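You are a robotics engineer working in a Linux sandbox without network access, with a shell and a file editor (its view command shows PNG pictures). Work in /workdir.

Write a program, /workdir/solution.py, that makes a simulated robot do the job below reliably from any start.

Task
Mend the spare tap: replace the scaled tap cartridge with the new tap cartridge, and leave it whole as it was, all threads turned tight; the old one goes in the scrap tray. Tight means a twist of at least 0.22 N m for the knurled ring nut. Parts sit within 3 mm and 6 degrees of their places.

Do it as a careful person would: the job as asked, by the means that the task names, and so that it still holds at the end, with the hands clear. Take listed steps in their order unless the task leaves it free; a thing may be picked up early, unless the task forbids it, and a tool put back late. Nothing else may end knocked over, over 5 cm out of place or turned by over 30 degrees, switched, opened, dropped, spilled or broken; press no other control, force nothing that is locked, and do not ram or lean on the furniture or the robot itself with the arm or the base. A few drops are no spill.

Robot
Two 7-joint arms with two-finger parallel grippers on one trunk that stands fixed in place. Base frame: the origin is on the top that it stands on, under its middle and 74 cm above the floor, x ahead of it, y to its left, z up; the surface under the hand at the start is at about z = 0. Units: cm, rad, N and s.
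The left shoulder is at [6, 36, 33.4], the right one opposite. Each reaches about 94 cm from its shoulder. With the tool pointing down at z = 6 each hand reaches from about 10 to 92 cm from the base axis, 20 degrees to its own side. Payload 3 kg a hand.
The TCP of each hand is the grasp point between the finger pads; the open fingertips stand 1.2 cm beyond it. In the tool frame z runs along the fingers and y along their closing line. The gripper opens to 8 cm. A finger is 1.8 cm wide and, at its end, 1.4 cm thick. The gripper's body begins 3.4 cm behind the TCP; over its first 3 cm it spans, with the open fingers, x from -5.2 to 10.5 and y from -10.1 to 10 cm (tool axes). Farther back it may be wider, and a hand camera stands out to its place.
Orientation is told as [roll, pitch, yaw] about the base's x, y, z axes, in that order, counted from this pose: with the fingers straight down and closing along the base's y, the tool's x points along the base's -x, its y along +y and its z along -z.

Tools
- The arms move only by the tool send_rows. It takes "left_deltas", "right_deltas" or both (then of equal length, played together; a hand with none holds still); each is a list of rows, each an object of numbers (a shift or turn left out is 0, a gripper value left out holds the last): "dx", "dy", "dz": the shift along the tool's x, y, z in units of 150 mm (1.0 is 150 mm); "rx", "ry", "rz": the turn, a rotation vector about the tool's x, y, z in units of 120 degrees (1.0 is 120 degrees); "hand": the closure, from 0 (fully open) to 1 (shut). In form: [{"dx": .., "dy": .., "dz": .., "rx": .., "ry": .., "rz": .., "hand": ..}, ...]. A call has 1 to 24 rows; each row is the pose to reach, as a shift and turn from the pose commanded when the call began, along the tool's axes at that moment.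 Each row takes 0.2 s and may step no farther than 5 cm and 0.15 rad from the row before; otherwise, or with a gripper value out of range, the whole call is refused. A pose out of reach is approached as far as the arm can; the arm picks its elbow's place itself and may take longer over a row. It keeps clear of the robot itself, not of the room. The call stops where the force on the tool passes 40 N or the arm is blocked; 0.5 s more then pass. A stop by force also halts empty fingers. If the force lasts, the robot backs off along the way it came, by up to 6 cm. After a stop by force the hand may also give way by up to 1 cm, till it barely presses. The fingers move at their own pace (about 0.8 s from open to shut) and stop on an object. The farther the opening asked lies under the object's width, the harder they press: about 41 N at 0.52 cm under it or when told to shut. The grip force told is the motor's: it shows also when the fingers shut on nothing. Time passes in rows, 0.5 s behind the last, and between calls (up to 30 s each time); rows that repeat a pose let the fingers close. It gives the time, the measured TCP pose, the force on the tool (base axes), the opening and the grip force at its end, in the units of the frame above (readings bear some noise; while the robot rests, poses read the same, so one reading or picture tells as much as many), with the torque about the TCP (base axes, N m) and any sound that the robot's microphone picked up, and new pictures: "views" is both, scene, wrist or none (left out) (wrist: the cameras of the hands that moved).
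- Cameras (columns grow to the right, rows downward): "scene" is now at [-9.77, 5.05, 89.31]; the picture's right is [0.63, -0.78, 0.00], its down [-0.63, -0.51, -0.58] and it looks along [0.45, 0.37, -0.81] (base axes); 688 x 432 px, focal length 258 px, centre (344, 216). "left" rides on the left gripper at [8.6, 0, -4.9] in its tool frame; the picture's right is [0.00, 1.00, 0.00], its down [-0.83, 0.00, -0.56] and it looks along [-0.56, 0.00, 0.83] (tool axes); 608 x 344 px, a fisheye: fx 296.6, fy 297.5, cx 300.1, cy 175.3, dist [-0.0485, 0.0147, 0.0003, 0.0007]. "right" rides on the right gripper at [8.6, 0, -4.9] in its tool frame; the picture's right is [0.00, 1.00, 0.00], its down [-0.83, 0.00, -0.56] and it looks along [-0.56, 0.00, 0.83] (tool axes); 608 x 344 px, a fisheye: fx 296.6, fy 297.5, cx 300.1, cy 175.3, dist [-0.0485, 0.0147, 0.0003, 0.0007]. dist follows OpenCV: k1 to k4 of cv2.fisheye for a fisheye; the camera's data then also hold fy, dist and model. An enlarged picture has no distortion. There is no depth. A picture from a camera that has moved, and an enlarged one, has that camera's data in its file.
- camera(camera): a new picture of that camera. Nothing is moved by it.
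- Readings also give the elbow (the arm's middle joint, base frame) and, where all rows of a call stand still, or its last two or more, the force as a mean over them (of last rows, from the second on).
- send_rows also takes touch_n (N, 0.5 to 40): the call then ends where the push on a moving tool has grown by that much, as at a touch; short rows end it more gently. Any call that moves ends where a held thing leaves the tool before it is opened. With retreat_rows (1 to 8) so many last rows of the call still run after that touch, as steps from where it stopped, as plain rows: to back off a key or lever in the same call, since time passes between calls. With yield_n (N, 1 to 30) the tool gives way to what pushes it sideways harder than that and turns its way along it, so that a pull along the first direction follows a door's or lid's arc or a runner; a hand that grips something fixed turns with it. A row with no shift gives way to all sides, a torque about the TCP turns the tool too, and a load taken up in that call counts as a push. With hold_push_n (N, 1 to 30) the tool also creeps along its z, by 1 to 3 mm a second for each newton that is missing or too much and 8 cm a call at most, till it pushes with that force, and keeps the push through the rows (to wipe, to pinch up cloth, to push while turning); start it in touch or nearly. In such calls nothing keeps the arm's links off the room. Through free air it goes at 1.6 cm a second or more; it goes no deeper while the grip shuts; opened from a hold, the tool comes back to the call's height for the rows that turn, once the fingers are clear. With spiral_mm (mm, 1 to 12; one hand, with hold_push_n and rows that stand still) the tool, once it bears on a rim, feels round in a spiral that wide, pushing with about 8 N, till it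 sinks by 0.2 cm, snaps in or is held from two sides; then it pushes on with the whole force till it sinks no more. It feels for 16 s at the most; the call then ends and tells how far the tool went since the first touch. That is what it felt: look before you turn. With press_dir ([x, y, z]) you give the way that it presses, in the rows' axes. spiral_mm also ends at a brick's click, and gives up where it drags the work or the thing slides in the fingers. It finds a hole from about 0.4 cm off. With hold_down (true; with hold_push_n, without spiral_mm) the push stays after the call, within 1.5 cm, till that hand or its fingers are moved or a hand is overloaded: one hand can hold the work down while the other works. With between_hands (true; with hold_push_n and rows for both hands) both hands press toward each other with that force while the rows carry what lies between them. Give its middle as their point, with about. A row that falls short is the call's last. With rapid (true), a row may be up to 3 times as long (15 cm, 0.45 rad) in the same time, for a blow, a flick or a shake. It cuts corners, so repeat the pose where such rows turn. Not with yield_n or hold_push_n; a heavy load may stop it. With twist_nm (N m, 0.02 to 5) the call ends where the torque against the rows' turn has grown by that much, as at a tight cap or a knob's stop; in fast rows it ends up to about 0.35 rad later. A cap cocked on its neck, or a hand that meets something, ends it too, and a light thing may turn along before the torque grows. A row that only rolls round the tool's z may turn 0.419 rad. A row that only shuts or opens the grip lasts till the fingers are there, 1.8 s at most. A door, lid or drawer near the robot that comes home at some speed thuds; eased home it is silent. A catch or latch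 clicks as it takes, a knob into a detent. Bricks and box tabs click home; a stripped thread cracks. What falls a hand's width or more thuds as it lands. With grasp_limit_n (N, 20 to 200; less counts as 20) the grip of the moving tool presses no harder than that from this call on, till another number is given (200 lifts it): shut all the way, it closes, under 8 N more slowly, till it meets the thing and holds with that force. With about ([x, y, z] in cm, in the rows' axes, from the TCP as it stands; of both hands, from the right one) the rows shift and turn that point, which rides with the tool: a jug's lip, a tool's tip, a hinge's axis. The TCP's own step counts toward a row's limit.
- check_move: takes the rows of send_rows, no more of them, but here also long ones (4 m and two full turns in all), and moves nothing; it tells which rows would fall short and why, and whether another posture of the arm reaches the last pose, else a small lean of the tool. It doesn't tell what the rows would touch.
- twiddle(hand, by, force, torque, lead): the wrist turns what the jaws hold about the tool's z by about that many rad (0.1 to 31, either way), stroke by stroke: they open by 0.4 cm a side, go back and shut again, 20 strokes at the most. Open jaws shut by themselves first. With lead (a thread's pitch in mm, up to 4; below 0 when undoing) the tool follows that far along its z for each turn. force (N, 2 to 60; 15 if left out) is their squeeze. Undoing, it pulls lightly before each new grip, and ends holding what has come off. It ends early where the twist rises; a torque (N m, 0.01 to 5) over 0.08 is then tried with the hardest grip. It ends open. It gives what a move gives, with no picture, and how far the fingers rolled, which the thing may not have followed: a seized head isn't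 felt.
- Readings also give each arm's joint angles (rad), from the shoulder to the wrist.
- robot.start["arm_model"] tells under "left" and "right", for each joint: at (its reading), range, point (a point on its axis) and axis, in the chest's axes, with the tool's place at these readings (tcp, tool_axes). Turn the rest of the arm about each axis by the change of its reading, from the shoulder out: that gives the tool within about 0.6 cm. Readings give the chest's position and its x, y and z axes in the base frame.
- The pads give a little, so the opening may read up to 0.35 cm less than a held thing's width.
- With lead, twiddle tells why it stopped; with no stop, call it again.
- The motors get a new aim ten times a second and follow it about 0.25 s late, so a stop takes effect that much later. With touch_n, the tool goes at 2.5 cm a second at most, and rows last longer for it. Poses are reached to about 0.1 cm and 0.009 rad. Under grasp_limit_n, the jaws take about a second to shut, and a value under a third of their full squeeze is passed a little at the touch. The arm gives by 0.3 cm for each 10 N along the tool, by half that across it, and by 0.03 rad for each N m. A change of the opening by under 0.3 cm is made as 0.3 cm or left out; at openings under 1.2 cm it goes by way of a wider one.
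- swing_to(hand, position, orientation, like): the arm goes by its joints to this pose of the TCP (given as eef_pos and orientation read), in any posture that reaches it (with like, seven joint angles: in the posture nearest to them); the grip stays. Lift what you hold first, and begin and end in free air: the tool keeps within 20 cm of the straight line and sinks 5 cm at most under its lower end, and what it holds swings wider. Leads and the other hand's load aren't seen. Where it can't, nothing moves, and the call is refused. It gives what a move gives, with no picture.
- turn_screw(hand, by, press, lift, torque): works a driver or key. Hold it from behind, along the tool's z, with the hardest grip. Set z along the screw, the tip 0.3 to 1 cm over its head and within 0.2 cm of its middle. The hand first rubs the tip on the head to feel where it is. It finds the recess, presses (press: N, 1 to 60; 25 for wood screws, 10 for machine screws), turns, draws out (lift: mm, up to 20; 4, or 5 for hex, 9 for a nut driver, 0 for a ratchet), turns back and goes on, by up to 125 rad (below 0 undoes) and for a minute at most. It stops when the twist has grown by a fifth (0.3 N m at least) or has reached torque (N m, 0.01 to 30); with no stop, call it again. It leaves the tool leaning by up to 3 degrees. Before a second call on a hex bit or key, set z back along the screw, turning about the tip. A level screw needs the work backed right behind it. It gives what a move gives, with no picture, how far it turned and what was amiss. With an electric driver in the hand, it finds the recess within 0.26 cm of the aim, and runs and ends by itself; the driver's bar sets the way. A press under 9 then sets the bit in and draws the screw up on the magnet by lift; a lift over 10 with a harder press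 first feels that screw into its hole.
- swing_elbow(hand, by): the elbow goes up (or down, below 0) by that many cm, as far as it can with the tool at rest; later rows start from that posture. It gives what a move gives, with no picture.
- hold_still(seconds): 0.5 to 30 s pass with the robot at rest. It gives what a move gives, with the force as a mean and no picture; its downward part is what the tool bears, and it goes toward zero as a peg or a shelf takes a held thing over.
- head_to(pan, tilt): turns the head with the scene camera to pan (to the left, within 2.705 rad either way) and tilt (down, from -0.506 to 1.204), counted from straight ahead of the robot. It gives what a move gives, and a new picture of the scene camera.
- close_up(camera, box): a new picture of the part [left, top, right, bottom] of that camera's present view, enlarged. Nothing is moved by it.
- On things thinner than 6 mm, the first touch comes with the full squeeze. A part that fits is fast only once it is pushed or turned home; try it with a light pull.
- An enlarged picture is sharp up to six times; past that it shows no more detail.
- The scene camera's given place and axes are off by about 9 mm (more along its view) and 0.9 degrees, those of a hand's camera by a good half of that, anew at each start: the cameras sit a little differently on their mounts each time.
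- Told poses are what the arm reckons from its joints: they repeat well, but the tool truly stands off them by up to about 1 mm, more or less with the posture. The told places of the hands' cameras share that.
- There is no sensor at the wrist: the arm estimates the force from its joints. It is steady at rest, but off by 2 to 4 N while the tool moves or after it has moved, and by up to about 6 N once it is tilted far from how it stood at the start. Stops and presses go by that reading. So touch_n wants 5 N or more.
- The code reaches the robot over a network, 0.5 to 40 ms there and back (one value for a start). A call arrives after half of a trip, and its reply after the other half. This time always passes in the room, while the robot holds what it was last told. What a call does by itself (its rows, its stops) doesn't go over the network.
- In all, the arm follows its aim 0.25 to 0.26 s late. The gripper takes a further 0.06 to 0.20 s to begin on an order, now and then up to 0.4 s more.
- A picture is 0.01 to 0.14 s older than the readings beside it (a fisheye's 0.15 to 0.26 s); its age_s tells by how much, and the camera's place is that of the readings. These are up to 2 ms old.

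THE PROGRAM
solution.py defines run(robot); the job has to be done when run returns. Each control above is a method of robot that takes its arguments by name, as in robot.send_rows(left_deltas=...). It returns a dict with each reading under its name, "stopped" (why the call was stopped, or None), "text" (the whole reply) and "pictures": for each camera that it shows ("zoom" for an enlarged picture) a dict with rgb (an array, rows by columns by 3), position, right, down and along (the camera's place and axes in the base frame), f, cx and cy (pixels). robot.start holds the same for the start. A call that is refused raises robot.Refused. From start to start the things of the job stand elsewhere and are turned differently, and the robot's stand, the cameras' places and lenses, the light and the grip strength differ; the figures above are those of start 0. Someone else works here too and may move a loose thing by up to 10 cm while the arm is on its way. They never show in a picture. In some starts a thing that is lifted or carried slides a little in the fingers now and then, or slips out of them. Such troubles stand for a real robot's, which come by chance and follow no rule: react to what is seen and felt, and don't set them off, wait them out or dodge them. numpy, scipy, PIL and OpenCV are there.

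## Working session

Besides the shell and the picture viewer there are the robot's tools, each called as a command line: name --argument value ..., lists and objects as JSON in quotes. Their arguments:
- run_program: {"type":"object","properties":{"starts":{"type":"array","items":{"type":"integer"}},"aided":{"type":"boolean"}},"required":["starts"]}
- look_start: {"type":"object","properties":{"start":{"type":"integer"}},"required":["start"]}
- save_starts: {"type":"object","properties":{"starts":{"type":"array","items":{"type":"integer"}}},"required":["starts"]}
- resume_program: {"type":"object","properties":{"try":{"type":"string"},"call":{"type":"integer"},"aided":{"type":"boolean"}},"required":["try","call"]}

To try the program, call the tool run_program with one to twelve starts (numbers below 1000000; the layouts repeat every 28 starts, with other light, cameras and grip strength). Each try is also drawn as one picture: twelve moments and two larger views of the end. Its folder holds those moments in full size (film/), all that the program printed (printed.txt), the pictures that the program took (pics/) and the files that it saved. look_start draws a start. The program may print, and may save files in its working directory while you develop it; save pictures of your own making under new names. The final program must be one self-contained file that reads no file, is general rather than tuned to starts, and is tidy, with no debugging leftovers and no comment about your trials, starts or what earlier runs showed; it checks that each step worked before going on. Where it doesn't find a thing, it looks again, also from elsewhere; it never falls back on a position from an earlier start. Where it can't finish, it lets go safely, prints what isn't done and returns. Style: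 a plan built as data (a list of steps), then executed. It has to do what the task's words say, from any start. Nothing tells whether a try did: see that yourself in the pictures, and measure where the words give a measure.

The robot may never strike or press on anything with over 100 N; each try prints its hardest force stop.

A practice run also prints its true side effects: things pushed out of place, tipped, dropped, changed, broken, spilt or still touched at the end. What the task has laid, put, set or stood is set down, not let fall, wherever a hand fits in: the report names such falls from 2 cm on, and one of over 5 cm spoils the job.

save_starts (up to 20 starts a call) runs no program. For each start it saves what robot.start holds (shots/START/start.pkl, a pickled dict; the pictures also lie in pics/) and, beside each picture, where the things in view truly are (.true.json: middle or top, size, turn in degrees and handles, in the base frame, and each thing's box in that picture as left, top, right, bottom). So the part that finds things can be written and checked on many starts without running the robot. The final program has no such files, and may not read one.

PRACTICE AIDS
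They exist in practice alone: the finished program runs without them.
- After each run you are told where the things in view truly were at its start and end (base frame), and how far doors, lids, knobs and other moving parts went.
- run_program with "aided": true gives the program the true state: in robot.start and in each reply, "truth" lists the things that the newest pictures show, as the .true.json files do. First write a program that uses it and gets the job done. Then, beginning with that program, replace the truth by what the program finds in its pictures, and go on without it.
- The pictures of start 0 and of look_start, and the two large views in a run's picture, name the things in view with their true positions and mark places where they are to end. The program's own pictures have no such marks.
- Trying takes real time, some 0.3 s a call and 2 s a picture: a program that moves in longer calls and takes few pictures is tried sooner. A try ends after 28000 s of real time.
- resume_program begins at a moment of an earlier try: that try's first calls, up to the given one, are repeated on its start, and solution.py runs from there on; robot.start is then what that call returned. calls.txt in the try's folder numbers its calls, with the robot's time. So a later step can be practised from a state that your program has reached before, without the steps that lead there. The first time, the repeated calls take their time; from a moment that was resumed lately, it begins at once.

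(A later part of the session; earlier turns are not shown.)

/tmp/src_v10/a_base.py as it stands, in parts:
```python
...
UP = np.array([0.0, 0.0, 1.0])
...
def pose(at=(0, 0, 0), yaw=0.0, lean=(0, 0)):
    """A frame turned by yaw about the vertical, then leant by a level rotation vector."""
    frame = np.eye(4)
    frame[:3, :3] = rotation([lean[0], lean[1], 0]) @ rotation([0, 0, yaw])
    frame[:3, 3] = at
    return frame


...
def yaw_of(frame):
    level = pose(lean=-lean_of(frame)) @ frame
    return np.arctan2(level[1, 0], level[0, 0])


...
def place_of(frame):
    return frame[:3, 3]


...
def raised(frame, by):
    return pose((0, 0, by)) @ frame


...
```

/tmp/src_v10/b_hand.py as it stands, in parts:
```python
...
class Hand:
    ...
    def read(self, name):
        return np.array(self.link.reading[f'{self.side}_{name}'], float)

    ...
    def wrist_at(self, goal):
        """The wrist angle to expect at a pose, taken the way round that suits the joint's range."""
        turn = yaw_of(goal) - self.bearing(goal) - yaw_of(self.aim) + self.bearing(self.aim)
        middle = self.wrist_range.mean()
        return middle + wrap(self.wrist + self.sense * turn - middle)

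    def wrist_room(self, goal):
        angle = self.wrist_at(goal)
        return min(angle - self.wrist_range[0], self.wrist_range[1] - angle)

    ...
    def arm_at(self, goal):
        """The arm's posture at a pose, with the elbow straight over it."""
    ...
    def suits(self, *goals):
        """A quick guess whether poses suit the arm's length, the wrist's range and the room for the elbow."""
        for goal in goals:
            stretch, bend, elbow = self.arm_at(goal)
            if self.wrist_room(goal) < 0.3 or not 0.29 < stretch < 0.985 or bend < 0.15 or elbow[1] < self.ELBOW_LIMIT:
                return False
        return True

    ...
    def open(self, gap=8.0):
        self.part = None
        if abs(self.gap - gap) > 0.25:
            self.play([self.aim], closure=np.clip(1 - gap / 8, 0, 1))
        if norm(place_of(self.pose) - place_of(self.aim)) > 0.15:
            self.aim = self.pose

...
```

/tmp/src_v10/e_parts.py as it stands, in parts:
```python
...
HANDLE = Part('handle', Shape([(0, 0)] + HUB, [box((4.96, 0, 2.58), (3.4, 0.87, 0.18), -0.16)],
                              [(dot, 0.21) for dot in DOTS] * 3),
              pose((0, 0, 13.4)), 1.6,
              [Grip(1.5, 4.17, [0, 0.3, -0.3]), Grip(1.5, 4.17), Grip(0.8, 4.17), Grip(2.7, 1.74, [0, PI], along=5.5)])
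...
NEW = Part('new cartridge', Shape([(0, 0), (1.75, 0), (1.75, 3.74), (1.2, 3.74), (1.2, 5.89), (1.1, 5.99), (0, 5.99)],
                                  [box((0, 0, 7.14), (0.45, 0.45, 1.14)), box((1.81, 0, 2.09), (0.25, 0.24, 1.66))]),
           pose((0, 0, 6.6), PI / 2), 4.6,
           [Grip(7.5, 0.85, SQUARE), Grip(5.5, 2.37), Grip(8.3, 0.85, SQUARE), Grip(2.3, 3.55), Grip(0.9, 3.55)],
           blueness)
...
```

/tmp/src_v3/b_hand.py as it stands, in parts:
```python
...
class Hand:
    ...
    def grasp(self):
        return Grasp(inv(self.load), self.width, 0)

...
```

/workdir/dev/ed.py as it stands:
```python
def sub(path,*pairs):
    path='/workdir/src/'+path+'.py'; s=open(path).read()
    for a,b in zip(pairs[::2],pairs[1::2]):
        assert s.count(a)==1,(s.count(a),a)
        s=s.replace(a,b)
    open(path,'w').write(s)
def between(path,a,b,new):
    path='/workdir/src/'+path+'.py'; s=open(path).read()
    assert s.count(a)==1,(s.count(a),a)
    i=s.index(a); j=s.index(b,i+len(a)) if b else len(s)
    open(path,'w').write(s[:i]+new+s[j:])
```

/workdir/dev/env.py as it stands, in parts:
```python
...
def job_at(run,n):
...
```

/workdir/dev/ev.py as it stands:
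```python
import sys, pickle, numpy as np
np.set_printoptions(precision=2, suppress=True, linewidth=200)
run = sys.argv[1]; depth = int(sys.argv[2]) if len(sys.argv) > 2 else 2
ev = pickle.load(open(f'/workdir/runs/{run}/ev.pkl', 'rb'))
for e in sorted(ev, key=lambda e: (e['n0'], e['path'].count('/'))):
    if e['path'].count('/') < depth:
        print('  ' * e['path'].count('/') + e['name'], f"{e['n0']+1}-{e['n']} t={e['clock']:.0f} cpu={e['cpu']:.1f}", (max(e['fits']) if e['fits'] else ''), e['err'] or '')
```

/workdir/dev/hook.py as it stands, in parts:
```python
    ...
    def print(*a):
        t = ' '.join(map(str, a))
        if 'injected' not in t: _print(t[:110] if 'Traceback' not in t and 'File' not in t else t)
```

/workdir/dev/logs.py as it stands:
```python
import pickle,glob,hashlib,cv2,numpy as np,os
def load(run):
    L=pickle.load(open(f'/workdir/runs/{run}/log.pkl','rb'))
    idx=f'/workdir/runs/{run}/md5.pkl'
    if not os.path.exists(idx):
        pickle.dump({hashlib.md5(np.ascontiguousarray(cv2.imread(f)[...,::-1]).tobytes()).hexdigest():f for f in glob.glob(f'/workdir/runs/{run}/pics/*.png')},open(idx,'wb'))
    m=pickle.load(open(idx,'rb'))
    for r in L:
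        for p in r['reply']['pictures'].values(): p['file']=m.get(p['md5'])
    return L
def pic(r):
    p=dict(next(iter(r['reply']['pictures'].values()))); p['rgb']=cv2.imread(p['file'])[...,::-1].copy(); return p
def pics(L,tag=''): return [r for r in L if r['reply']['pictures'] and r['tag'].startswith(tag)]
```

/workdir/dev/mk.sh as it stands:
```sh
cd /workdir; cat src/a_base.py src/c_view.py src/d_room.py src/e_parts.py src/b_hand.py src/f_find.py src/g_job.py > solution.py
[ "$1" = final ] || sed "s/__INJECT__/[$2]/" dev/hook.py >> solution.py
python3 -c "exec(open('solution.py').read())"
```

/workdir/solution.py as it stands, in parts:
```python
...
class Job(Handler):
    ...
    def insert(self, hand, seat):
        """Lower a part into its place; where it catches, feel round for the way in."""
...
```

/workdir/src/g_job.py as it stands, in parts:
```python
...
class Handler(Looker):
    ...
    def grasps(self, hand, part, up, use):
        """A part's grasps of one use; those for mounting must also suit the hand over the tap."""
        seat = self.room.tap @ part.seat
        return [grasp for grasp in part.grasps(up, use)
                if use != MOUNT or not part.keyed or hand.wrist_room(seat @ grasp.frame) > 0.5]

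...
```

```bash
cd /workdir && cat runs/038_start111/printed.txt | tail -20; python dev/ev.py 038_start111 2>&1 | tail -60 | cut -c1-170
```

```text
put the new cartridge in: the right hand finds no way
The tap is mended.
real 628
  overview 13-21 t=18 cpu=0.0  
  find_tap 22-22 t=18 cpu=0.7  
  calibrate_on_dots 23-38 t=37 cpu=0.9 0.32 
  overview 39-48 t=45 cpu=0.0  
take_off:handle 49-74 t=89 cpu=2.5 0.53 
  hold:right:handle 49-61 t=74 cpu=0.4 0.2 
  set_aside:right:right 62-74 t=89 cpu=2.1 0.53 
take_off:dome cover 75-100 t=120 cpu=1.4 0.48 
  hold:right:dome cover 75-87 t=107 cpu=0.3 0.29 
  set_aside:right:right 88-100 t=120 cpu=1.1 0.48 
take_off:ring nut 101-148 t=195 cpu=1.5 0.43 
  hold:right:ring nut 101-135 t=180 cpu=0.3 0.38 
  set_aside:right:right 136-148 t=195 cpu=1.2 0.43 
scrap:scaled cartridge 149-174 t=223 cpu=3.0 0.45 
  hold:right:scaled cartridge 149-160 t=210 cpu=0.2 0.31 
  sight_load:right 161-162 t=211 cpu=0.3 0.45 
  reach_tray:right 163-167 t=215 cpu=0.4  
  set_down:right 168-174 t=223 cpu=2.1 0.45 
mount:new cartridge 175-222 t=291 cpu=16.2 0.51 Setback('the right hand finds no way')
  hold:right:new cartridge 175-217 t=284 cpu=15.9 0.51 
  sight_load:right 218-219 t=285 cpu=0.3 0.49 
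  travel:right 220-222 t=291 cpu=0.0  Setback('the right hand finds no way')
come_free 223-224 t=294 cpu=0.0  
mount:new cartridge 225-267 t=355 cpu=9.5 0.55 
  hold:right:new cartridge 225-253 t=337 cpu=8.6 0.55 
  sight_load:right 254-255 t=338 cpu=0.3 0.49 
  travel:right 256-257 t=343 cpu=0.1  
  sight_load:right 258-259 t=344 cpu=0.3 0.53 
  sight_tap:right 260-260 t=344 cpu=0.1 0.28 
  insert:right 263-263 t=351 cpu=0.0  
  check_seat:right:new cartridge 266-267 t=355 cpu=0.1 0.44 
mount:ring nut 268-331 t=439 cpu=1.4 0.47 
  hold:right:ring nut 268-281 t=369 cpu=0.8 0.43 
  sight_load:right 282-283 t=370 cpu=0.1 0.44 
  travel:right 284-286 t=377 cpu=0.1  
  sight_load:right 287-288 t=378 cpu=0.1 0.47 
  sight_tap:right 289-289 t=378 cpu=0.1 0.34 
  insert:right 292-292 t=385 cpu=0.0  
  screw_home:right 293-328 t=437 cpu=0.1  
  check_seat:right:ring nut 330-331 t=439 cpu=0.1 0.39 
mount:dome cover 332-359 t=470 cpu=1.5 0.5 
  hold:right:dome cover 332-345 t=454 cpu=0.8 0.49 
  sight_load:right 346-347 t=455 cpu=0.2 0.5 
  travel:right 348-349 t=458 cpu=0.1  
  sight_load:right 350-351 t=459 cpu=0.2 0.47 
  sight_tap:right 352-352 t=459 cpu=0.1 0.35 
  insert:right 354-354 t=465 cpu=0.0  
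  snap_home:right 355-355 t=466 cpu=0.0  
  check_seat:right:dome cover 358-359 t=470 cpu=0.1 0.46 
mount:handle 360-388 t=506 cpu=4.5 0.54 
  hold:right:handle 360-374 t=490 cpu=3.7 0.5 
  sight_load:right 375-376 t=491 cpu=0.2 0.47 
  travel:right 377-378 t=497 cpu=0.1  
  sight_load:right 379-380 t=498 cpu=0.2 0.44 
  sight_tap:right 381-381 t=498 cpu=0.2 0.33 
  insert:right 384-384 t=502 cpu=0.0  
  check_seat:right:handle 387-388 t=506 cpu=0.1 0.54 
clear_away 389-390 t=509 cpu=0.0  
  withdraw:right 389-390 t=509 cpu=0.0  
  withdraw:left 391-390 t=509 cpu=0.0  
```

```bash
cd /workdir && cat dev/env.py | head -40; sed -n 1,30p dev/t_spots.py
```

```text
import sys, pickle, numpy as np, cv2
sys.path.insert(0,'/workdir/dev')
from logs import *; from mont import mont
_src=''.join(open(f'/workdir/src/{f}.py').read() for f in 'a_base c_view d_room e_parts b_hand f_find g_job'.split())
exec(compile(_src,'solution','exec'))
np.set_printoptions(precision=2,suppress=True,linewidth=200)
PARTS={p.name:p for p in (HANDLE,DOME,NUT,NEW,OLD)}
def evs(run): return pickle.load(open(f'/workdir/runs/{run}/ev.pkl','rb'))
def view_of(r,state=None,load=True):
    st=(state or r['state'])['hands'][r['args']['camera']]; own=r['state']['hands'][r['args']['camera']] if r['state'] else st
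    sc=[(finger_shape(own['gap']),own['pose'])]
    if own['part'] and load: sc.append((PARTS[own['part']].shape,own['pose']@own['load']))
    return View(pic(r),st['mount'],sc,st['cast'])
def room_of(st):
    class H: shoulder=None
    hs=[H(),H()]; hs[0].shoulder=np.array([6,-36.]); hs[1].shoulder=np.array([6,36.])
    room=Room(hs); room.tap=st['tap']; room.tray=st['tray']; room.loose={PARTS[n]:f for n,f in st['loose'].items()}; room.mounted=[PARTS[n] for n in st['mounted']]
    return room
def draw(view,items,crop=None,gain=None,up=1):
    gain=gain or max(1,min(3,110/max(view.rgb.mean(),1)))
    im=np.clip(view.rgb[...,::-1]*float(gain),0,255).astype(np.uint8).copy()
    if up>1: im=cv2.resize(im,None,fx=up,fy=up,interpolation=cv2.INTER_CUBIC)
    allp=[]
    for (shape,frame),col in zip(items,[(0,255,0),(255,0,255),(0,255,255),(255,255,0)]*5):
        px=(view.project(carry(frame,shape.outline(view,frame)[0]))+0.5)*up-0.5; allp.append(px)
        for u,v in px: cv2.circle(im,(int(round(u*16)),int(round(v*16))),14,col,-1,cv2.LINE_AA,4)
    if crop and allp and len(np.concatenate(allp)):
        px=np.concatenate(allp); c=(px.min(0)+px.max(0))/2; h=(px.max(0)-px.min(0)).max()/2*1.15+10
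        im=cv2.getRectSubPix(im,(int(2*h),int(2*h)),tuple(map(float,c))); im=cv2.resize(im,(crop,crop),interpolation=cv2.INTER_AREA)
    return cv2.rotate(im,cv2.ROTATE_180)
def sheet(path,ims,S=320,labels=None):
    out=[]
    for i,im in enumerate(ims):
        k=S/max(im.shape[:2]); im=cv2.resize(im,None,fx=k,fy=k,interpolation=cv2.INTER_AREA); c=np.zeros((S,S,3),np.uint8); c[:im.shape[0],:im.shape[1]]=im[:S,:S]
        if labels: cv2.putText(c,labels[i],(3,13),0,0.42,(0,255,255),1)
        out.append(c)
    W=max(1,min(len(out),1300//S))
    while len(out)%W: out.append(out[0]*0)
    cv2.imwrite(path,np.vstack([np.hstack(out[i:i+W]) for i in range(0,len(out),W)]))
class Fake:
"""Where handle, dome and nut would be parked, for each layout."""
exec(open('/workdir/dev/env.py').read())
import glob,os
runs={}
for p in sorted(glob.glob('/workdir/runs/03[1-7]*')):
    if '034' not in p and '033' not in p: runs[int(p.split('start')[1])%28]=os.path.basename(p)
ims=[]
for lay,run in sorted(runs.items()):
    L=load(run); ev=evs(run)
    e=next(e for e in ev if e['name'].startswith('table_spot')); job=job_at(run,e['n0']); room=job.room; hand=job.right; spots=[]
    for part in(HANDLE,DOME,NUT):
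        if part is not HANDLE: hand.part=part; hand.width=part.grips[0].width; hand.load=pose(-UP*part.grips[0].height); room.mounted.remove(part)
        s=job.table_spot(hand,hand,[Block(room.tray,(0,0),3.0,8.8)]); room.loose[part]=s; spots.append(s)
    im=np.full((185,185,3),255,np.uint8); k=2.6; tf=lambda x,y:(int(30+k*x),int(150-k*y))
    P=room.plan.points.reshape(-1,3)
    for p in P[(room.bare.ravel()<1.5)]: cv2.circle(im,tf(*p[:2]),1,(225,225,225),-1)
    for c in room.clutter:
        for p in c.feet.data[::3]: cv2.circle(im,tf(*p),1,(120,120,120),-1)
    for c,r in(((6,36),9),((-5,0),6.5),(place_of(room.tap)[:2],2.4)): cv2.circle(im,tf(*c),int(r*k),(0,0,0),1)
    cv2.polylines(im,[np.array([tf(*q[:2]) for q in carry(room.tray,[(6.75,5,0),(-6.75,5,0),(-6.75,-5,0),(6.75,-5,0)])])],True,(0,0,255))
    for part,col in((HANDLE,(0,150,0)),(DOME,(200,0,200)),(NUT,(0,160,220)),(NEW,(255,0,0))):
        for q in carry(room.loose[part],part.points[::5]): cv2.circle(im,tf(*q[:2]),1,col,-1)
    cv2.putText(im,str(lay),(2,12),0,0.45,(0,0,0)); cv2.rectangle(im,(0,0),(184,184),(0,0,0)); ims.append(im)
sheet(sys.argv[1],ims,185)
```

```bash
cd /workdir && cat > /tmp/t1.py <<'E'
exec(open('/workdir/dev/env.py').read())
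job=job_at('038_start111',220); h=job.right; room=job.room
print(h.wrist_range, h.wrist, yaw_of(h.aim), place_of(room.tap), yaw_of(room.tap))
for part in (HANDLE,NEW):
  for g in part.grasps(UP,MOUNT):
    out=[]
    for x,y in ((30.5,20.5),(35.5,20.5),(30.5,35.5),(35.5,35.5)):
        goal=pose((x,y,0),yaw_of(room.tap))@part.seat@g.frame
        out.append((round(h.wrist_room(goal),2),h.suits(goal)))
    print(part.name, round(yaw_of(g.frame),2), out)
goal=raised(room.tap@NEW.seat@inv(h.load),6.6); print(h.wrist_room(goal),h.wrist_at(goal),h.arm_at(goal))
E
python /tmp/t1.py
```

```text
[-3.65  2.08] -0.518 1.5919999999999999 [30.55 25.59  0.  ] 1.57890452585774
handle 0.0 [(np.float64(2.45), True), (np.float64(2.52), True), (np.float64(2.37), True), (np.float64(2.43), True)]
handle 0.3 [(np.float64(2.75), True), (np.float64(2.82), True), (np.float64(2.67), True), (np.float64(2.73), True)]
handle -0.3 [(np.float64(2.15), True), (np.float64(2.22), True), (np.float64(2.07), True), (np.float64(2.13), True)]
new cartridge 0.0 [(np.float64(1.7), True), (np.float64(1.63), True), (np.float64(1.78), True), (np.float64(1.72), True)]
new cartridge 1.57 [(np.float64(0.13), False), (np.float64(0.06), False), (np.float64(0.21), False), (np.float64(0.15), False)]
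new cartridge 3.14 [(np.float64(0.88), True), (np.float64(0.95), True), (np.float64(0.8), True), (np.float64(0.86), True)]
new cartridge -1.57 [(np.float64(2.45), True), (np.float64(2.52), True), (np.float64(2.37), True), (np.float64(2.43), True)]
0.15896969583167353 -3.4887703041683267 Posture(stretch=np.float64(0.8000641793860193), bend=np.float64(0.913949155899137), elbow=array([ 14.04, -16.05]))
```

```bash
cd /workdir && python - <<'E'
import sys; sys.path.insert(0,'dev')
from ed import sub
sub('g_job', "hand.wrist_room(seat @ grasp.frame) > 0.5]", "hand.wrist_room(seat @ grasp.frame) > 0.55]")
E
cp -r src /tmp/src_v11; sh dev/mk.sh final && python dev/lint.py; wc solution.py; grep -n "truth\|pickle\|open(" solution.py | grep -v "hand.open\|each.open\|def open"; grep -n -i "start\b\|trial\|run " solution.py | grep "#\|\"\"\""
```

```text
unused __post_init__
1943 lines
 1942 11104 94493 solution.py
779:        """Run through the poses. The reply gains 'short': whether the hand ended off its way."""
1838:        """Start the nut under a light push, run it down, and tighten it."""
```

run_program --starts '[119,120,121,122,123,124,125,126,127,128,129,130]' --aided false

```text
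start 119: the program ran to its end; ended at 1956 s after 1470 calls; force stops 1, the hardest at 42 N; side effects: none; picture: runs/039_start119/film.png
truly, at the start (base frame, cm): new tap cartridge middle [42.6, 39.9, 4.2], turned -25.0 degrees; tap handle middle [35.5, 28.9, 15.0], turned -90.0 degrees; dome cover middle [35.5, 25.5, 12.3], turned -90.0 degrees; scrap tray top [24.6, 13.8, 0.4], turned -16.0 degrees; filter housing middle [39.1, 69.0, 6.9], turned -90.0 degrees; filter housing middle [30.3, 69.0, 6.9], turned -90.0 degrees; pump unit middle [52.5, -9.5, 7.6], turned -90.0 degrees; leaflet middle [56.8, 17.4, 13.3], turned -89.0 degrees; filter housing middle [21.5, 69.0, 6.9], turned -90.0 degrees; turned pump stand middle [52.5, -9.5, 5.0], turned -90.0 degrees; soap flask middle [43.5, -11.5, 5.6], turned -90.0 degrees
truly, at the end (base frame, cm): new tap cartridge middle [27.3, 40.1, 1.7], turned 96.0 degrees; tap handle middle [40.1, 9.1, 1.7], turned -179.0 degrees; knurled ring nut middle [28.2, 40.1, 1.9], turned 98.0 degrees; dome cover middle [14.5, 6.0, 1.1], turned -60.0 degrees; scaled tap cartridge middle [25.4, 13.7, 4.6], turned -90.0 degrees; scrap tray top [25.5, 13.5, 0.4], turned -17.0 degrees; pump unit middle [52.5, -9.5, 7.6], turned -90.0 degrees; rail bow middle [52.4, -31.0, 7.5], turned -90.0 degrees; soap flask middle [43.5, -11.5, 5.6], turned -90.0 degrees; turned pump stand middle [52.5, -9.5, 5.0], turned -90.0 degrees; filter housing middle [30.3, 69.0, 6.9], turned -90.0 degrees; leaflet middle [67.9, -29.5, 13.3], turned -90.0 degrees; filter housing middle [21.5, 69.0, 6.9], turned -90.0 degrees; filter housing middle [39.1, 69.0, 6.9], turned -90.0 degrees; pump collar middle [35.0, -13.0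, 1.0], turned -90.0 degrees; leaflet middle [56.8, 17.4, 13.3], turned -89.0 degrees
unscrew the ring nut: the ring nut left the fingers
unscrew the ring nut: the ring nut has been moved
unscrew the ring nut: the ring nut left the fingers
screw the ring nut on tight: the ring nut does not come tight
screw the ring nut on tight: the ring nut does not come tight
screw the ring nut on tight: the ring nut does not come tight
screw the ring nut on tight: the ring nut left the fingers
screw the ring nut on tight: swing_to was refused: it found no way there; nothing moved
screw the ring nut on tight: the ring nut does not sit in the fingers as it should
screw the ring nut on tight: the ring nut has been moved
screw the ring nut on tight: the ring nut has been moved
screw the ring nut on tight: the ring nut has been moved
screw the ring nut on tight: no hand can get at the ring nut
Stopped: it went wrong too often. Not done: screw the ring nut on tight; press the dome cover on; put the handle on; take the hands away

start 120: the program ran to its end; ended at 531 s after 440 calls; force stops 0; side effects: none; picture: runs/039_start120/film.png
truly, at the start (base frame, cm): new tap cartridge middle [23.8, 47.6, 4.2], turned -50.0 degrees; tap handle middle [35.5, 38.9, 15.0], turned -90.0 degrees; dome cover middle [35.5, 35.5, 12.3], turned -90.0 degrees; scrap tray top [32.7, 17.1, 0.4], turned 7.0 degrees; pump unit middle [52.5, 0.5, 7.6], turned -90.0 degrees; soap flask middle [43.5, -1.5, 5.6], turned -90.0 degrees; turned pump stand middle [52.5, 0.5, 5.0], turned -90.0 degrees; leaflet middle [56.8, 30.9, 13.3], turned -90.0 degrees; filter housing middle [39.1, 79.0, 6.9], turned -90.0 degrees; rail bow middle [52.4, -21.0, 7.5], turned -90.0 degrees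; filter housing middle [30.3, 79.0, 6.9], turned -90.0 degrees; pump collar middle [35.0, -3.0, 1.0], turned -90.0 degrees; brush pot middle [28.5, 7.0, 2.4], turned -90.0 degrees; scrap tray middle [32.7, 17.1, 1.1], turned 7.0 degrees
truly, at the end (base frame, cm): new tap cartridge middle [35.4, 35.5, 10.8], turned -88.0 degrees; tap handle middle [35.5, 38.8, 15.0], turned -89.0 degrees; dome cover middle [35.5, 35.5, 12.3], turned -65.0 degrees; scaled tap cartridge middle [32.6, 17.0, 4.6], turned -90.0 degrees; scrap tray top [32.7, 17.1, 0.4], turned 7.0 degrees; rail bow middle [52.4, -21.0, 7.5], turned -90.0 degrees; pump unit middle [52.5, 0.5, 7.6], turned -90.0 degrees; soap flask middle [43.5, -1.5, 5.6], turned -90.0 degrees; leaflet middle [67.9, -19.5, 13.3], turned -90.0 degrees; turned pump stand middle [52.5, 0.5, 5.0], turned -90.0 degrees; long drilled block middle [52.5, -21.0, 1.7], turned -90.0 degrees; caddy base middle [40.6, -19.5, 2.7], turned -90.0 degrees; filter housing middle [30.3, 79.0, 6.9], turned -90.0 degrees; pump collar middle [35.0, -3.0, 1.0], turned -90.0 degrees; filter housing middle [21.5, 79.0, 6.9], turned -90.0 degrees; filter housing middle [39.1, 79.0, 6.9], turned -90.0 degrees
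put the new cartridge in: the right hand was held up: out of reach
put the new cartridge in: the right hand was held up: out of reach
The tap is mended.

start 121: the program ran to its end; ended at 521 s after 390 calls; force stops 0; side effects: none; picture: runs/039_start121/film.png
truly, at the start (base frame, cm): new tap cartridge middle [29.7, 37.4, 4.2], turned 118.0 degrees; tap handle middle [35.5, 28.9, 15.0], turned -90.0 degrees; dome cover middle [35.5, 25.5, 12.3], turned -90.0 degrees; scrap tray top [20.9, 19.0, 0.4], turned -8.0 degrees; filter housing middle [39.1, 69.0, 6.9], turned -90.0 degrees; leaflet middle [53.7, 22.5, 13.3], turned -87.0 degrees; pump unit middle [52.5, -9.5, 7.6], turned -90.0 degrees; filter housing middle [30.3, 69.0, 6.9], turned -90.0 degrees; turned pump stand middle [52.5, -9.5, 5.0], turned -90.0 degrees; soap flask middle [43.5, -11.5, 5.6], turned -90.0 degrees; filter housing middle [21.5, 69.0, 6.9], turned -90.0 degrees; brush pot middle [28.5, -3.0, 2.4], turned -90.0 degrees; pump collar middle [35.0, -13.0, 1.0], turned -90.0 degrees
truly, at the end (base frame, cm): new tap cartridge middle [35.4, 25.5, 10.8], turned -90.0 degrees; tap handle middle [35.5, 28.8, 15.0], turned -90.0 degrees; dome cover middle [35.5, 25.5, 12.3], turned -43.0 degrees; scaled tap cartridge middle [20.7, 18.7, 4.6], turned -90.0 degrees; scrap tray top [20.9, 19.0, 0.4], turned -8.0 degrees; pump unit middle [52.5, -9.5, 7.6], turned -90.0 degrees; rail bow middle [52.4, -31.0, 7.5], turned -90.0 degrees; soap flask middle [43.5, -11.5, 5.6], turned -90.0 degrees; turned pump stand middle [52.5, -9.5, 5.0], turned -90.0 degrees; filter housing middle [30.3, 69.0, 6.9], turned -90.0 degrees; filter housing middle [21.5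, 69.0, 6.9], turned -90.0 degrees; leaflet middle [67.9, -29.5, 13.3], turned -90.0 degrees; filter housing middle [39.1, 69.0, 6.9], turned -90.0 degrees; pump collar middle [35.0, -13.0, 1.0], turned -90.0 degrees
put the new cartridge in: the new cartridge does not go into its place
The tap is mended.

start 122: the program ran to its end; ended at 412 s after 327 calls; force stops 0; side effects: none; picture: runs/039_start122/film.png
truly, at the start (base frame, cm): new tap cartridge middle [23.1, 22.0, 4.2], turned 77.0 degrees; tap handle middle [35.5, 28.9, 15.0], turned -90.0 degrees; dome cover middle [35.5, 25.5, 12.3], turned -90.0 degrees; scrap tray top [36.3, 10.6, 0.4], turned 30.0 degrees; pump unit middle [52.5, -9.5, 7.6], turned -90.0 degrees; filter housing middle [39.1, 69.0, 6.9], turned -90.0 degrees; filter housing middle [30.3, 69.0, 6.9], turned -90.0 degrees; turned pump stand middle [52.5, -9.5, 5.0], turned -90.0 degrees; leaflet middle [60.9, 34.5, 13.3], turned -105.0 degrees; soap flask middle [43.5, -11.5, 5.6], turned -90.0 degrees; filter housing middle [21.5, 69.0, 6.9], turned -90.0 degrees; scrap tray middle [36.3, 10.6, 1.1], turned 30.0 degrees
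truly, at the end (base frame, cm): new tap cartridge middle [35.3, 25.5, 10.8], turned -90.0 degrees; tap handle middle [35.5, 28.8, 15.0], turned -89.0 degrees; dome cover middle [35.5, 25.5, 12.3], turned -65.0 degrees; scaled tap cartridge middle [36.4, 10.4, 4.6], turned -90.0 degrees; scrap tray top [36.3, 10.6, 0.4], turned 30.0 degrees; pump unit middle [52.5, -9.5, 7.6], turned -90.0 degrees; rail bow middle [52.4, -31.0, 7.5], turned -90.0 degrees; soap flask middle [43.5, -11.5, 5.6], turned -90.0 degrees; turned pump stand middle [52.5, -9.5, 5.0], turned -90.0 degrees; filter housing middle [30.3, 69.0, 6.9], turned -90.0 degrees; filter housing middle [21.5, 69.0, 6.9], turned -90.0 degrees; leaflet middle [67.9, -29.5, 13.3], turned -90.0 degrees; filter housing middle [39.1, 69.0, 6.9], turned -90.0 degrees; pump collar middle [35.0, -13.0, 1.0], turned -90.0 degrees
The tap is mended.

start 123: the program ran to its end; ended at 447 s after 355 calls; force stops 0; side effects: none; picture: runs/039_start123/film.png
truly, at the start (base frame, cm): new tap cartridge middle [22.9, 28.0, 4.2], turned -101.0 degrees; tap handle middle [35.5, 28.9, 15.0], turned -90.0 degrees; dome cover middle [35.5, 25.5, 12.3], turned -90.0 degrees; scrap tray top [30.7, 14.0, 0.4], turned -27.0 degrees; pump unit middle [52.5, -9.5, 7.6], turned -90.0 degrees; turned pump stand middle [52.5, -9.5, 5.0], turned -90.0 degrees; leaflet middle [58.8, 25.4, 13.3], turned -72.0 degrees; soap flask middle [43.5, -11.5, 5.6], turned -90.0 degrees; filter housing middle [39.1, 69.0, 6.9], turned -90.0 degrees; filter housing middle [30.3, 69.0, 6.9], turned -90.0 degrees; leaflet middle [67.9, -29.5, 13.3], turned -90.0 degrees; rail bow middle [52.4, -31.0, 7.5], turned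 -90.0 degrees; filter housing middle [21.5, 69.0, 6.9], turned -90.0 degrees
truly, at the end (base frame, cm): new tap cartridge middle [35.3, 25.5, 10.8], turned -90.0 degrees; tap handle middle [35.4, 28.8, 15.0], turned -90.0 degrees; dome cover middle [35.5, 25.5, 12.3], turned -76.0 degrees; scaled tap cartridge middle [30.6, 13.7, 4.6], turned -60.0 degrees; scrap tray top [30.7, 14.0, 0.4], turned -27.0 degrees; pump unit middle [52.5, -9.5, 7.6], turned -90.0 degrees; rail bow middle [52.4, -31.0, 7.5], turned -90.0 degrees; soap flask middle [43.5, -11.5, 5.6], turned -90.0 degrees; turned pump stand middle [52.5, -9.5, 5.0], turned -90.0 degrees; filter housing middle [30.3, 69.0, 6.9], turned -90.0 degrees; filter housing middle [21.5, 69.0, 6.9], turned -90.0 degrees; filter housing middle [39.1, 69.0, 6.9], turned -90.0 degrees; leaflet middle [67.9, -29.5, 13.3], turned -90.0 degrees; pump collar middle [35.0, -13.0, 1.0], turned -90.0 degrees
The tap is mended.

start 124: the program ran to its end; ended at 418 s after 325 calls; force stops 0; side effects: none; picture: runs/039_start124/film.png
truly, at the start (base frame, cm): new tap cartridge middle [43.4, 17.6, 4.2], turned -135.0 degrees; tap handle middle [35.5, 28.9, 15.0], turned -90.0 degrees; dome cover middle [35.5, 25.5, 12.3], turned -90.0 degrees; scrap tray top [22.1, 12.1, 0.4], turned -38.0 degrees; pump unit middle [52.5, -9.5, 7.6], turned -90.0 degrees; filter housing middle [39.1, 69.0, 6.9], turned -90.0 degrees; filter housing middle [30.3, 69.0, 6.9], turned -90.0 degrees; leaflet middle [58.6, 18.7, 13.3], turned -91.0 degrees; turned pump stand middle [52.5, -9.5, 5.0], turned -90.0 degrees; filter housing middle [21.5, 69.0, 6.9], turned -90.0 degrees; soap flask middle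 [43.5, -11.5, 5.6], turned -90.0 degrees; leaflet middle [67.9, -29.5, 13.3], turned -90.0 degrees; rail bow middle [52.4, -31.0, 7.5], turned -90.0 degrees
truly, at the end (base frame, cm): new tap cartridge middle [35.3, 25.5, 10.8], turned -90.0 degrees; tap handle middle [35.5, 28.9, 15.0], turned -90.0 degrees; dome cover middle [35.5, 25.5, 12.3], turned -56.0 degrees; scaled tap cartridge middle [22.1, 11.8, 4.6], turned -90.0 degrees; scrap tray top [22.1, 12.1, 0.4], turned -38.0 degrees; pump unit middle [52.5, -9.5, 7.6], turned -90.0 degrees; rail bow middle [52.4, -31.0, 7.5], turned -90.0 degrees; soap flask middle [43.5, -11.5, 5.6], turned -90.0 degrees; turned pump stand middle [52.5, -9.5, 5.0], turned -90.0 degrees; filter housing middle [30.3, 69.0, 6.9], turned -90.0 degrees; filter housing middle [21.5, 69.0, 6.9], turned -90.0 degrees; filter housing middle [39.1, 69.0, 6.9], turned -90.0 degrees; leaflet middle [67.9, -29.5, 13.3], turned -90.0 degrees; pump collar middle [35.0, -13.0, 1.0], turned -90.0 degrees
The tap is mended.

start 125: the program ran to its end; ended at 725 s after 527 calls; force stops 0; side effects: none; picture: runs/039_start125/film.png
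truly, at the start (base frame, cm): new tap cartridge middle [40.1, 19.7, 4.2], turned 103.0 degrees; tap handle middle [30.5, 28.9, 15.0], turned -90.0 degrees; dome cover middle [30.5, 25.5, 12.3], turned -90.0 degrees; scrap tray top [12.8, 16.2, 0.4], turned -38.0 degrees; filter housing middle [34.1, 69.0, 6.9], turned -90.0 degrees; pump unit middle [47.5, -9.5, 7.6], turned -90.0 degrees; filter housing middle [25.3, 69.0, 6.9], turned -90.0 degrees; leaflet middle [59.6, 32.5, 13.3], turned -96.0 degrees; turned pump stand middle [47.5, -9.5, 5.0], turned -90.0 degrees; filter housing middle [16.5, 69.0, 6.9], turned -90.0 degrees; soap flask middle [38.5, -11.5, 5.6], turned -90.0 degrees
truly, at the end (base frame, cm): new tap cartridge middle [30.3, 25.5, 10.8], turned -90.0 degrees; tap handle middle [30.5, 28.9, 15.0], turned -90.0 degrees; dome cover middle [30.5, 25.5, 12.3], turned -19.0 degrees; scaled tap cartridge middle [12.9, 16.4, 4.6], turned -90.0 degrees; scrap tray top [12.8, 16.2, 0.4], turned -38.0 degrees; pump unit middle [47.5, -9.5, 7.6], turned -90.0 degrees; rail bow middle [47.4, -31.0, 7.5], turned -90.0 degrees; turned pump stand middle [47.5, -9.5, 5.0], turned -90.0 degrees; soap flask middle [38.5, -11.5, 5.6], turned -90.0 degrees; leaflet middle [62.9, -29.5, 13.3], turned -90.0 degrees; filter housing middle [34.1, 69.0, 6.9], turned -90.0 degrees; filter housing middle [25.3, 69.0, 6.9], turned -90.0 degrees; filter housing middle [16.5, 69.0, 6.9], turned -90.0 degrees
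put the handle on: the handle left the fingers
put the handle on: the handle left the fingers
The tap is mended.

start 126: the program ran to its end; ended at 472 s after 371 calls; force stops 0; side effects: none; picture: runs/039_start126/film.png
truly, at the start (base frame, cm): new tap cartridge middle [20.7, 28.7, 4.2], turned 41.0 degrees; tap handle middle [35.5, 28.9, 15.0], turned -90.0 degrees; dome cover middle [35.5, 25.5, 12.3], turned -90.0 degrees; scrap tray top [33.5, 41.2, 0.4], turned 95.0 degrees; pump unit middle [52.5, -9.5, 7.6], turned -90.0 degrees; filter housing middle [39.1, 69.0, 6.9], turned -90.0 degrees; filter housing middle [30.3, 69.0, 6.9], turned -90.0 degrees; leaflet middle [53.2, 21.1, 13.3], turned -92.0 degrees; turned pump stand middle [52.5, -9.5, 5.0], turned -90.0 degrees; filter housing middle [21.5, 69.0, 6.9], turned -90.0 degrees; soap flask middle [43.5, -11.5, 5.6], turned -90.0 degrees; scrap tray middle [33.5, 41.2, 1.1], turned 95.0 degrees
truly, at the end (base frame, cm): new tap cartridge middle [35.3, 25.5, 10.8], turned -91.0 degrees; tap handle middle [35.6, 28.8, 15.0], turned -91.0 degrees; dome cover middle [35.5, 25.5, 12.3], turned -102.0 degrees; scaled tap cartridge middle [34.6, 43.1, 4.6], turned -30.0 degrees; scrap tray top [33.5, 41.2, 0.4], turned 95.0 degrees; pump unit middle [52.5, -9.5, 7.6], turned -90.0 degrees; rail bow middle [52.4, -31.0, 7.5], turned -90.0 degrees; soap flask middle [43.5, -11.5, 5.6], turned -90.0 degrees; turned pump stand middle [52.5, -9.5, 5.0], turned -90.0 degrees; filter housing middle [30.3, 69.0, 6.9], turned -90.0 degrees; filter housing middle [21.5, 69.0, 6.9], turned -90.0 degrees; leaflet middle [67.9, -29.5, 13.3], turned -90.0 degrees; filter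 housing middle [39.1, 69.0, 6.9], turned -90.0 degrees; pump collar middle [35.0, -13.0, 1.0], turned -90.0 degrees
The tap is mended.

start 127: the program ran to its end; ended at 505 s after 403 calls; force stops 0; side effects: none; picture: runs/039_start127/film.png
truly, at the start (base frame, cm): new tap cartridge middle [40.2, 45.6, 4.2], turned -102.0 degrees; tap handle middle [35.5, 38.9, 15.0], turned -90.0 degrees; dome cover middle [35.5, 35.5, 12.3], turned -90.0 degrees; scrap tray top [27.1, 23.2, 0.4], turned -24.0 degrees; pump unit middle [52.5, 0.5, 7.6], turned -90.0 degrees; turned pump stand middle [52.5, 0.5, 5.0], turned -90.0 degrees; soap flask middle [43.5, -1.5, 5.6], turned -90.0 degrees; rail bow middle [52.4, -21.0, 7.5], turned -90.0 degrees; filter housing middle [39.1, 79.0, 6.9], turned -90.0 degrees; leaflet middle [67.9, -19.5, 13.3], turned -90.0 degrees; pump collar middle [35.0, -3.0, 1.0], turned -90.0 degrees; filter housing middle [30.3, 79.0, 6.9], turned -90.0 degrees; brush pot middle [28.5, 7.0, 2.4], turned -90.0 degrees; filter housing middle [21.5, 79.0, 6.9], turned -90.0 degrees; long drilled block middle [52.5, -21.0, 1.7], turned -90.0 degrees; caddy base middle [40.6, -19.5, 2.7], turned -90.0 degrees
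truly, at the end (base frame, cm): new tap cartridge middle [35.3, 35.5, 10.8], turned -91.0 degrees; tap handle middle [35.5, 38.8, 15.0], turned -91.0 degrees; dome cover middle [35.5, 35.5, 12.3], turned -53.0 degrees; scaled tap cartridge middle [27.0, 22.9, 4.6], turned -90.0 degrees; scrap tray top [27.1, 23.3, 0.4], turned -24.0 degrees; rail bow middle [52.4, -21.0, 7.5], turned -90.0 degrees; pump unit middle [52.5, 0.5, 7.6], turned -90.0 degrees; soap flask middle [43.5, -1.5, 5.6], turned -90.0 degrees; leaflet middle [67.9, -19.5, 13.3], turned -90.0 degrees; turned pump stand middle [52.5, 0.5, 5.0], turned -90.0 degrees; long drilled block middle [52.5, -21.0, 1.7], turned -90.0 degrees; caddy base middle [40.6, -19.5, 2.7], turned -90.0 degrees; filter housing middle [30.3, 79.0, 6.9], turned -90.0 degrees; pump collar middle [35.0, -3.0, 1.0], turned -90.0 degrees; filter housing middle [21.5, 79.0, 6.9], turned -90.0 degrees; filter housing middle [39.1, 79.0, 6.9], turned -90.0 degrees
The tap is mended.

start 128: the program ran to its end; ended at 522 s after 399 calls; force stops 0; side effects: none; picture: runs/039_start128/film.png
truly, at the start (base frame, cm): new tap cartridge middle [19.6, 29.4, 4.2], turned -145.0 degrees; tap handle middle [35.5, 28.9, 15.0], turned -90.0 degrees; dome cover middle [35.5, 25.5, 12.3], turned -90.0 degrees; scrap tray top [19.3, 10.1, 0.4], turned 14.0 degrees; pump unit middle [52.5, -9.5, 7.6], turned -90.0 degrees; leaflet middle [55.5, 17.0, 13.3], turned -86.0 degrees; filter housing middle [39.1, 69.0, 6.9], turned -90.0 degrees; turned pump stand middle [52.5, -9.5, 5.0], turned -90.0 degrees; soap flask middle [43.5, -11.5, 5.6], turned -90.0 degrees; filter housing middle [30.3, 69.0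, 6.9], turned -90.0 degrees; filter housing middle [21.5, 69.0, 6.9], turned -90.0 degrees; rail bow middle [52.4, -31.0, 7.5], turned -90.0 degrees
truly, at the end (base frame, cm): new tap cartridge middle [35.3, 25.5, 10.8], turned -90.0 degrees; tap handle middle [35.5, 28.8, 15.0], turned -90.0 degrees; dome cover middle [35.5, 25.5, 12.3], turned -59.0 degrees; scaled tap cartridge middle [19.0, 9.9, 4.6], turned -60.0 degrees; scrap tray top [19.3, 10.1, 0.4], turned 14.0 degrees; pump unit middle [52.5, -9.5, 7.6], turned -90.0 degrees; rail bow middle [52.4, -31.0, 7.5], turned -90.0 degrees; soap flask middle [43.5, -11.5, 5.6], turned -90.0 degrees; turned pump stand middle [52.5, -9.5, 5.0], turned -90.0 degrees; filter housing middle [30.3, 69.0, 6.9], turned -90.0 degrees; filter housing middle [21.5, 69.0, 6.9], turned -90.0 degrees; filter housing middle [39.1, 69.0, 6.9], turned -90.0 degrees; leaflet middle [67.9, -29.5, 13.3], turned -90.0 degrees; leaflet middle [55.5, 17.0, 13.3], turned -86.0 degrees; pump collar middle [35.0, -13.0, 1.0], turned -90.0 degrees
put the new cartridge in: the new cartridge left the fingers
The tap is mended.

start 129: the program ran to its end; ended at 928 s after 689 calls; force stops 0; side effects: none; picture: runs/039_start129/film.png
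truly, at the start (base frame, cm): new tap cartridge middle [40.4, 59.6, 4.2], turned -153.0 degrees; tap handle middle [35.5, 38.9, 15.0], turned -90.0 degrees; dome cover middle [35.5, 35.5, 12.3], turned -90.0 degrees; scrap tray top [29.4, 21.1, 0.4], turned -31.0 degrees; pump unit middle [52.5, 0.5, 7.6], turned -90.0 degrees; turned pump stand middle [52.5, 0.5, 5.0], turned -90.0 degrees; soap flask middle [43.5, -1.5, 5.6], turned -90.0 degrees; leaflet middle [58.5, 32.1, 13.3], turned -100.0 degrees; rail bow middle [52.4, -21.0, 7.5], turned -90.0 degrees; pump collar middle [35.0, -3.0, 1.0], turned -90.0 degrees; brush pot middle [28.5, 7.0, 2.4], turned -90.0 degrees; leaflet middle [67.9, -19.5, 13.3], turned -90.0 degrees; scrap tray middle [29.4, 21.1, 1.1], turned -31.0 degrees; filter housing middle [39.1, 79.0, 6.9], turned -90.0 degrees
truly, at the end (base frame, cm): new tap cartridge middle [35.4, 35.5, 10.8], turned -90.0 degrees; tap handle middle [35.5, 38.8, 15.0], turned -90.0 degrees; dome cover middle [35.5, 35.5, 12.3], turned 109.0 degrees; scaled tap cartridge middle [29.6, 21.5, 4.6], turned -60.0 degrees; scrap tray top [29.4, 21.1, 0.4], turned -31.0 degrees; rail bow middle [52.4, -21.0, 7.5], turned -90.0 degrees; pump unit middle [52.5, 0.5, 7.6], turned -90.0 degrees; soap flask middle [43.5, -1.5, 5.6], turned -90.0 degrees; leaflet middle [67.9, -19.5, 13.3], turned -90.0 degrees; turned pump stand middle [52.5, 0.5, 5.0], turned -90.0 degrees; long drilled block middle [52.5, -21.0, 1.7], turned -90.0 degrees; caddy base middle [40.6, -19.5, 2.7], turned -90.0 degrees; filter housing middle [30.3, 79.0, 6.9], turned -90.0 degrees; pump collar middle [35.0, -3.0, 1.0], turned -90.0 degrees; filter housing middle [21.5, 79.0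, 6.9], turned -90.0 degrees; filter housing middle [39.1, 79.0, 6.9], turned -90.0 degrees
take the handle off: the handle left the fingers
take the handle off: the right hand was held up: stopped in row 6 (right hand): the force on the tool changed by as much as was asked; the commanded pose now lies on the row's line, as far along as the tool got
The tap is mended.

start 130: the program ran to its end; ended at 450 s after 361 calls; force stops 0; side effects: none; picture: runs/039_start130/film.png
truly, at the start (base frame, cm): new tap cartridge middle [25.1, 36.5, 4.2], turned 2.0 degrees; tap handle middle [30.5, 28.9, 15.0], turned -90.0 degrees; dome cover middle [30.5, 25.5, 12.3], turned -90.0 degrees; scrap tray top [24.1, 11.1, 0.4], turned 19.0 degrees; filter housing middle [34.1, 69.0, 6.9], turned -90.0 degrees; filter housing middle [25.3, 69.0, 6.9], turned -90.0 degrees; filter housing middle [16.5, 69.0, 6.9], turned -90.0 degrees; pump unit middle [47.5, -9.5, 7.6], turned -90.0 degrees; leaflet middle [61.4, 31.5, 13.3], turned -90.0 degrees
truly, at the end (base frame, cm): new tap cartridge middle [30.4, 25.5, 10.8], turned -89.0 degrees; tap handle middle [30.5, 28.8, 15.0], turned -89.0 degrees; dome cover middle [30.5, 25.5, 12.3], turned -107.0 degrees; scaled tap cartridge middle [24.0, 11.0, 4.6], turned -90.0 degrees; scrap tray top [24.1, 11.1, 0.4], turned 19.0 degrees; pump unit middle [47.5, -9.5, 7.6], turned -90.0 degrees; rail bow middle [47.4, -31.0, 7.5], turned -90.0 degrees; turned pump stand middle [47.5, -9.5, 5.0], turned -90.0 degrees; soap flask middle [38.5, -11.5, 5.6], turned -90.0 degrees; leaflet middle [62.9, -29.5, 13.3], turned -90.0 degrees; filter housing middle [34.1, 69.0, 6.9], turned -90.0 degrees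; filter housing middle [25.3, 69.0, 6.9], turned -90.0 degrees; filter housing middle [16.5, 69.0, 6.9], turned -90.0 degrees
The tap is mended.
```

View /workdir/runs/039_start119/film.png

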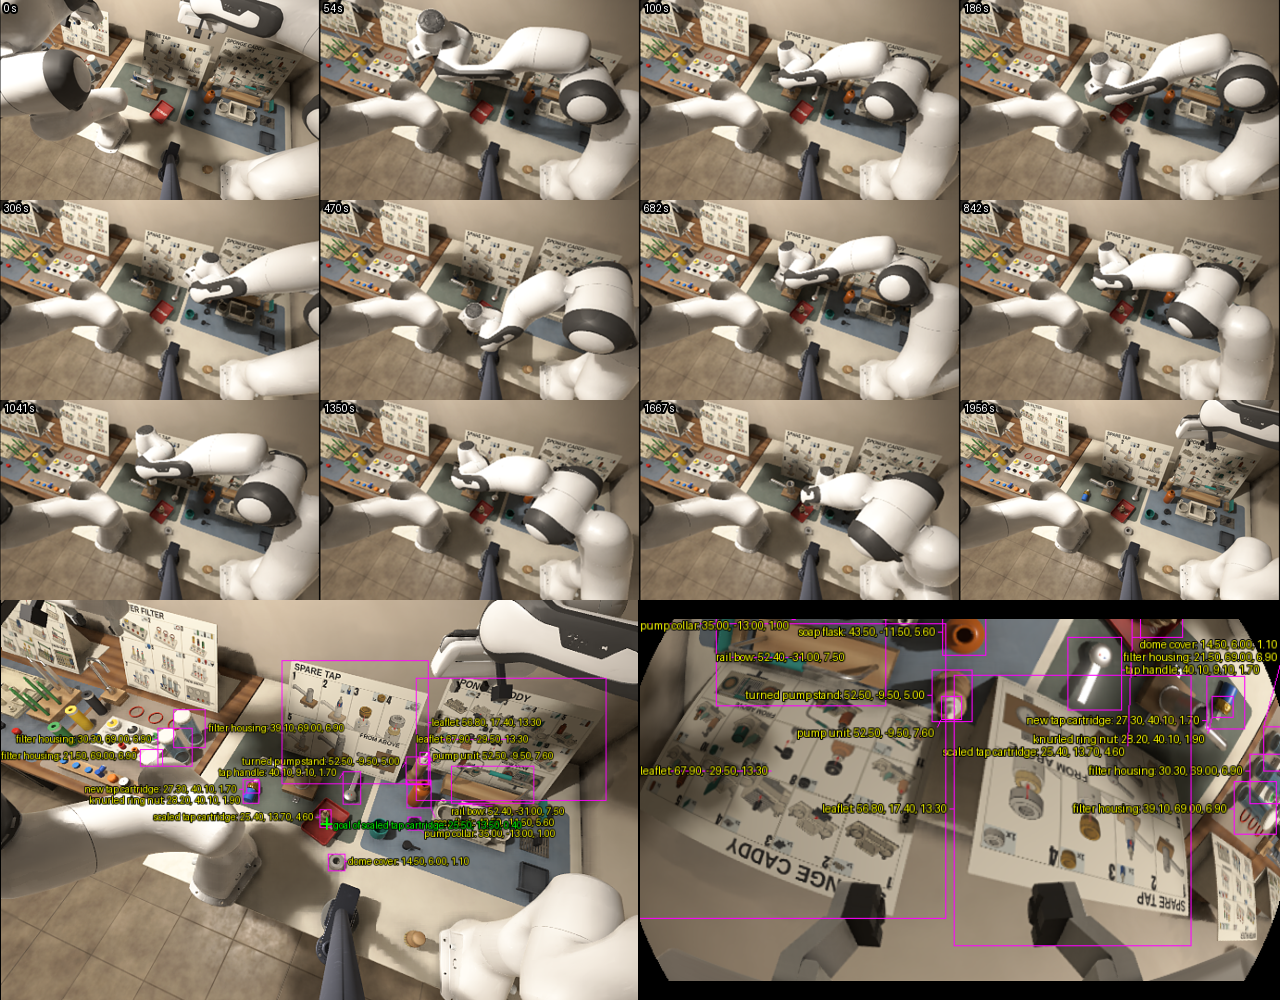

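```bash
cd /workdir; ls runs/039_start119 | head; ls runs/039_start119/pics | wc -l; head -5 runs/039_start119/calls.txt | cut -c1-300; cat dev/calls.py; cat dev/logs.py | head -40
```

```text
calls.txt
film
film.png
pics
printed.txt
solution.py
302
1 0.8 s send_rows
2 1.5 s send_rows
3 3.6 s swing_to
4 5.2 s send_rows
5 6.2 s hold_still
"""Moves of a run between two calls."""
exec(open('/workdir/dev/env.py').read())
L=load(sys.argv[1]); lo,hi=int(sys.argv[2]),int(sys.argv[3]); checks=0
for r in L[lo-1:hi]:
    rep=r['reply']
    if r['name']=='check_move':
        checks+=1
        if len(sys.argv)>4 and 'every row' not in rep['text']: print('   check',rep['text'][:int(sys.argv[4])].replace('\n',' '))
    if r['name'] in('send_rows','swing_to','swing_elbow'):
        s='left' if 'left_deltas' in r['args'] or r['args'].get('hand')=='left' else 'right'
        t=rep['text']; i=t.find('out of reach')
        print(r['n'],f'c{checks}' if checks else '',r['name'][:7],'/'.join(t.split(':')[0] for t in r['tag'].split('/')[-2:]),s[0],np.round(rep[s+'_eef_pos']).astype(int).tolist(),np.round(rep[s+'_orientation'],1).tolist(),'e',np.round(rep[s+'_elbow']).astype(int).tolist(),'q',np.round(rep[s+'_joint angles'],1).tolist(),(rep.get('stopped') or '')[:80],t[i+50:i+260].split('\n')[0] if i>0 else ''); checks=0
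import pickle,glob,hashlib,cv2,numpy as np,os
def load(run):
    L=pickle.load(open(f'/workdir/runs/{run}/log.pkl','rb'))
    idx=f'/workdir/runs/{run}/md5.pkl'
    if not os.path.exists(idx):
        pickle.dump({hashlib.md5(np.ascontiguousarray(cv2.imread(f)[...,::-1]).tobytes()).hexdigest():f for f in glob.glob(f'/workdir/runs/{run}/pics/*.png')},open(idx,'wb'))
    m=pickle.load(open(idx,'rb'))
    for r in L:
        for p in r['reply']['pictures'].values(): p['file']=m.get(p['md5'])
    return L
def pic(r):
    p=dict(next(iter(r['reply']['pictures'].values()))); p['rgb']=cv2.imread(p['file'])[...,::-1].copy(); return p
def pics(L,tag=''): return [r for r in L if r['reply']['pictures'] and r['tag'].startswith(tag)]
```

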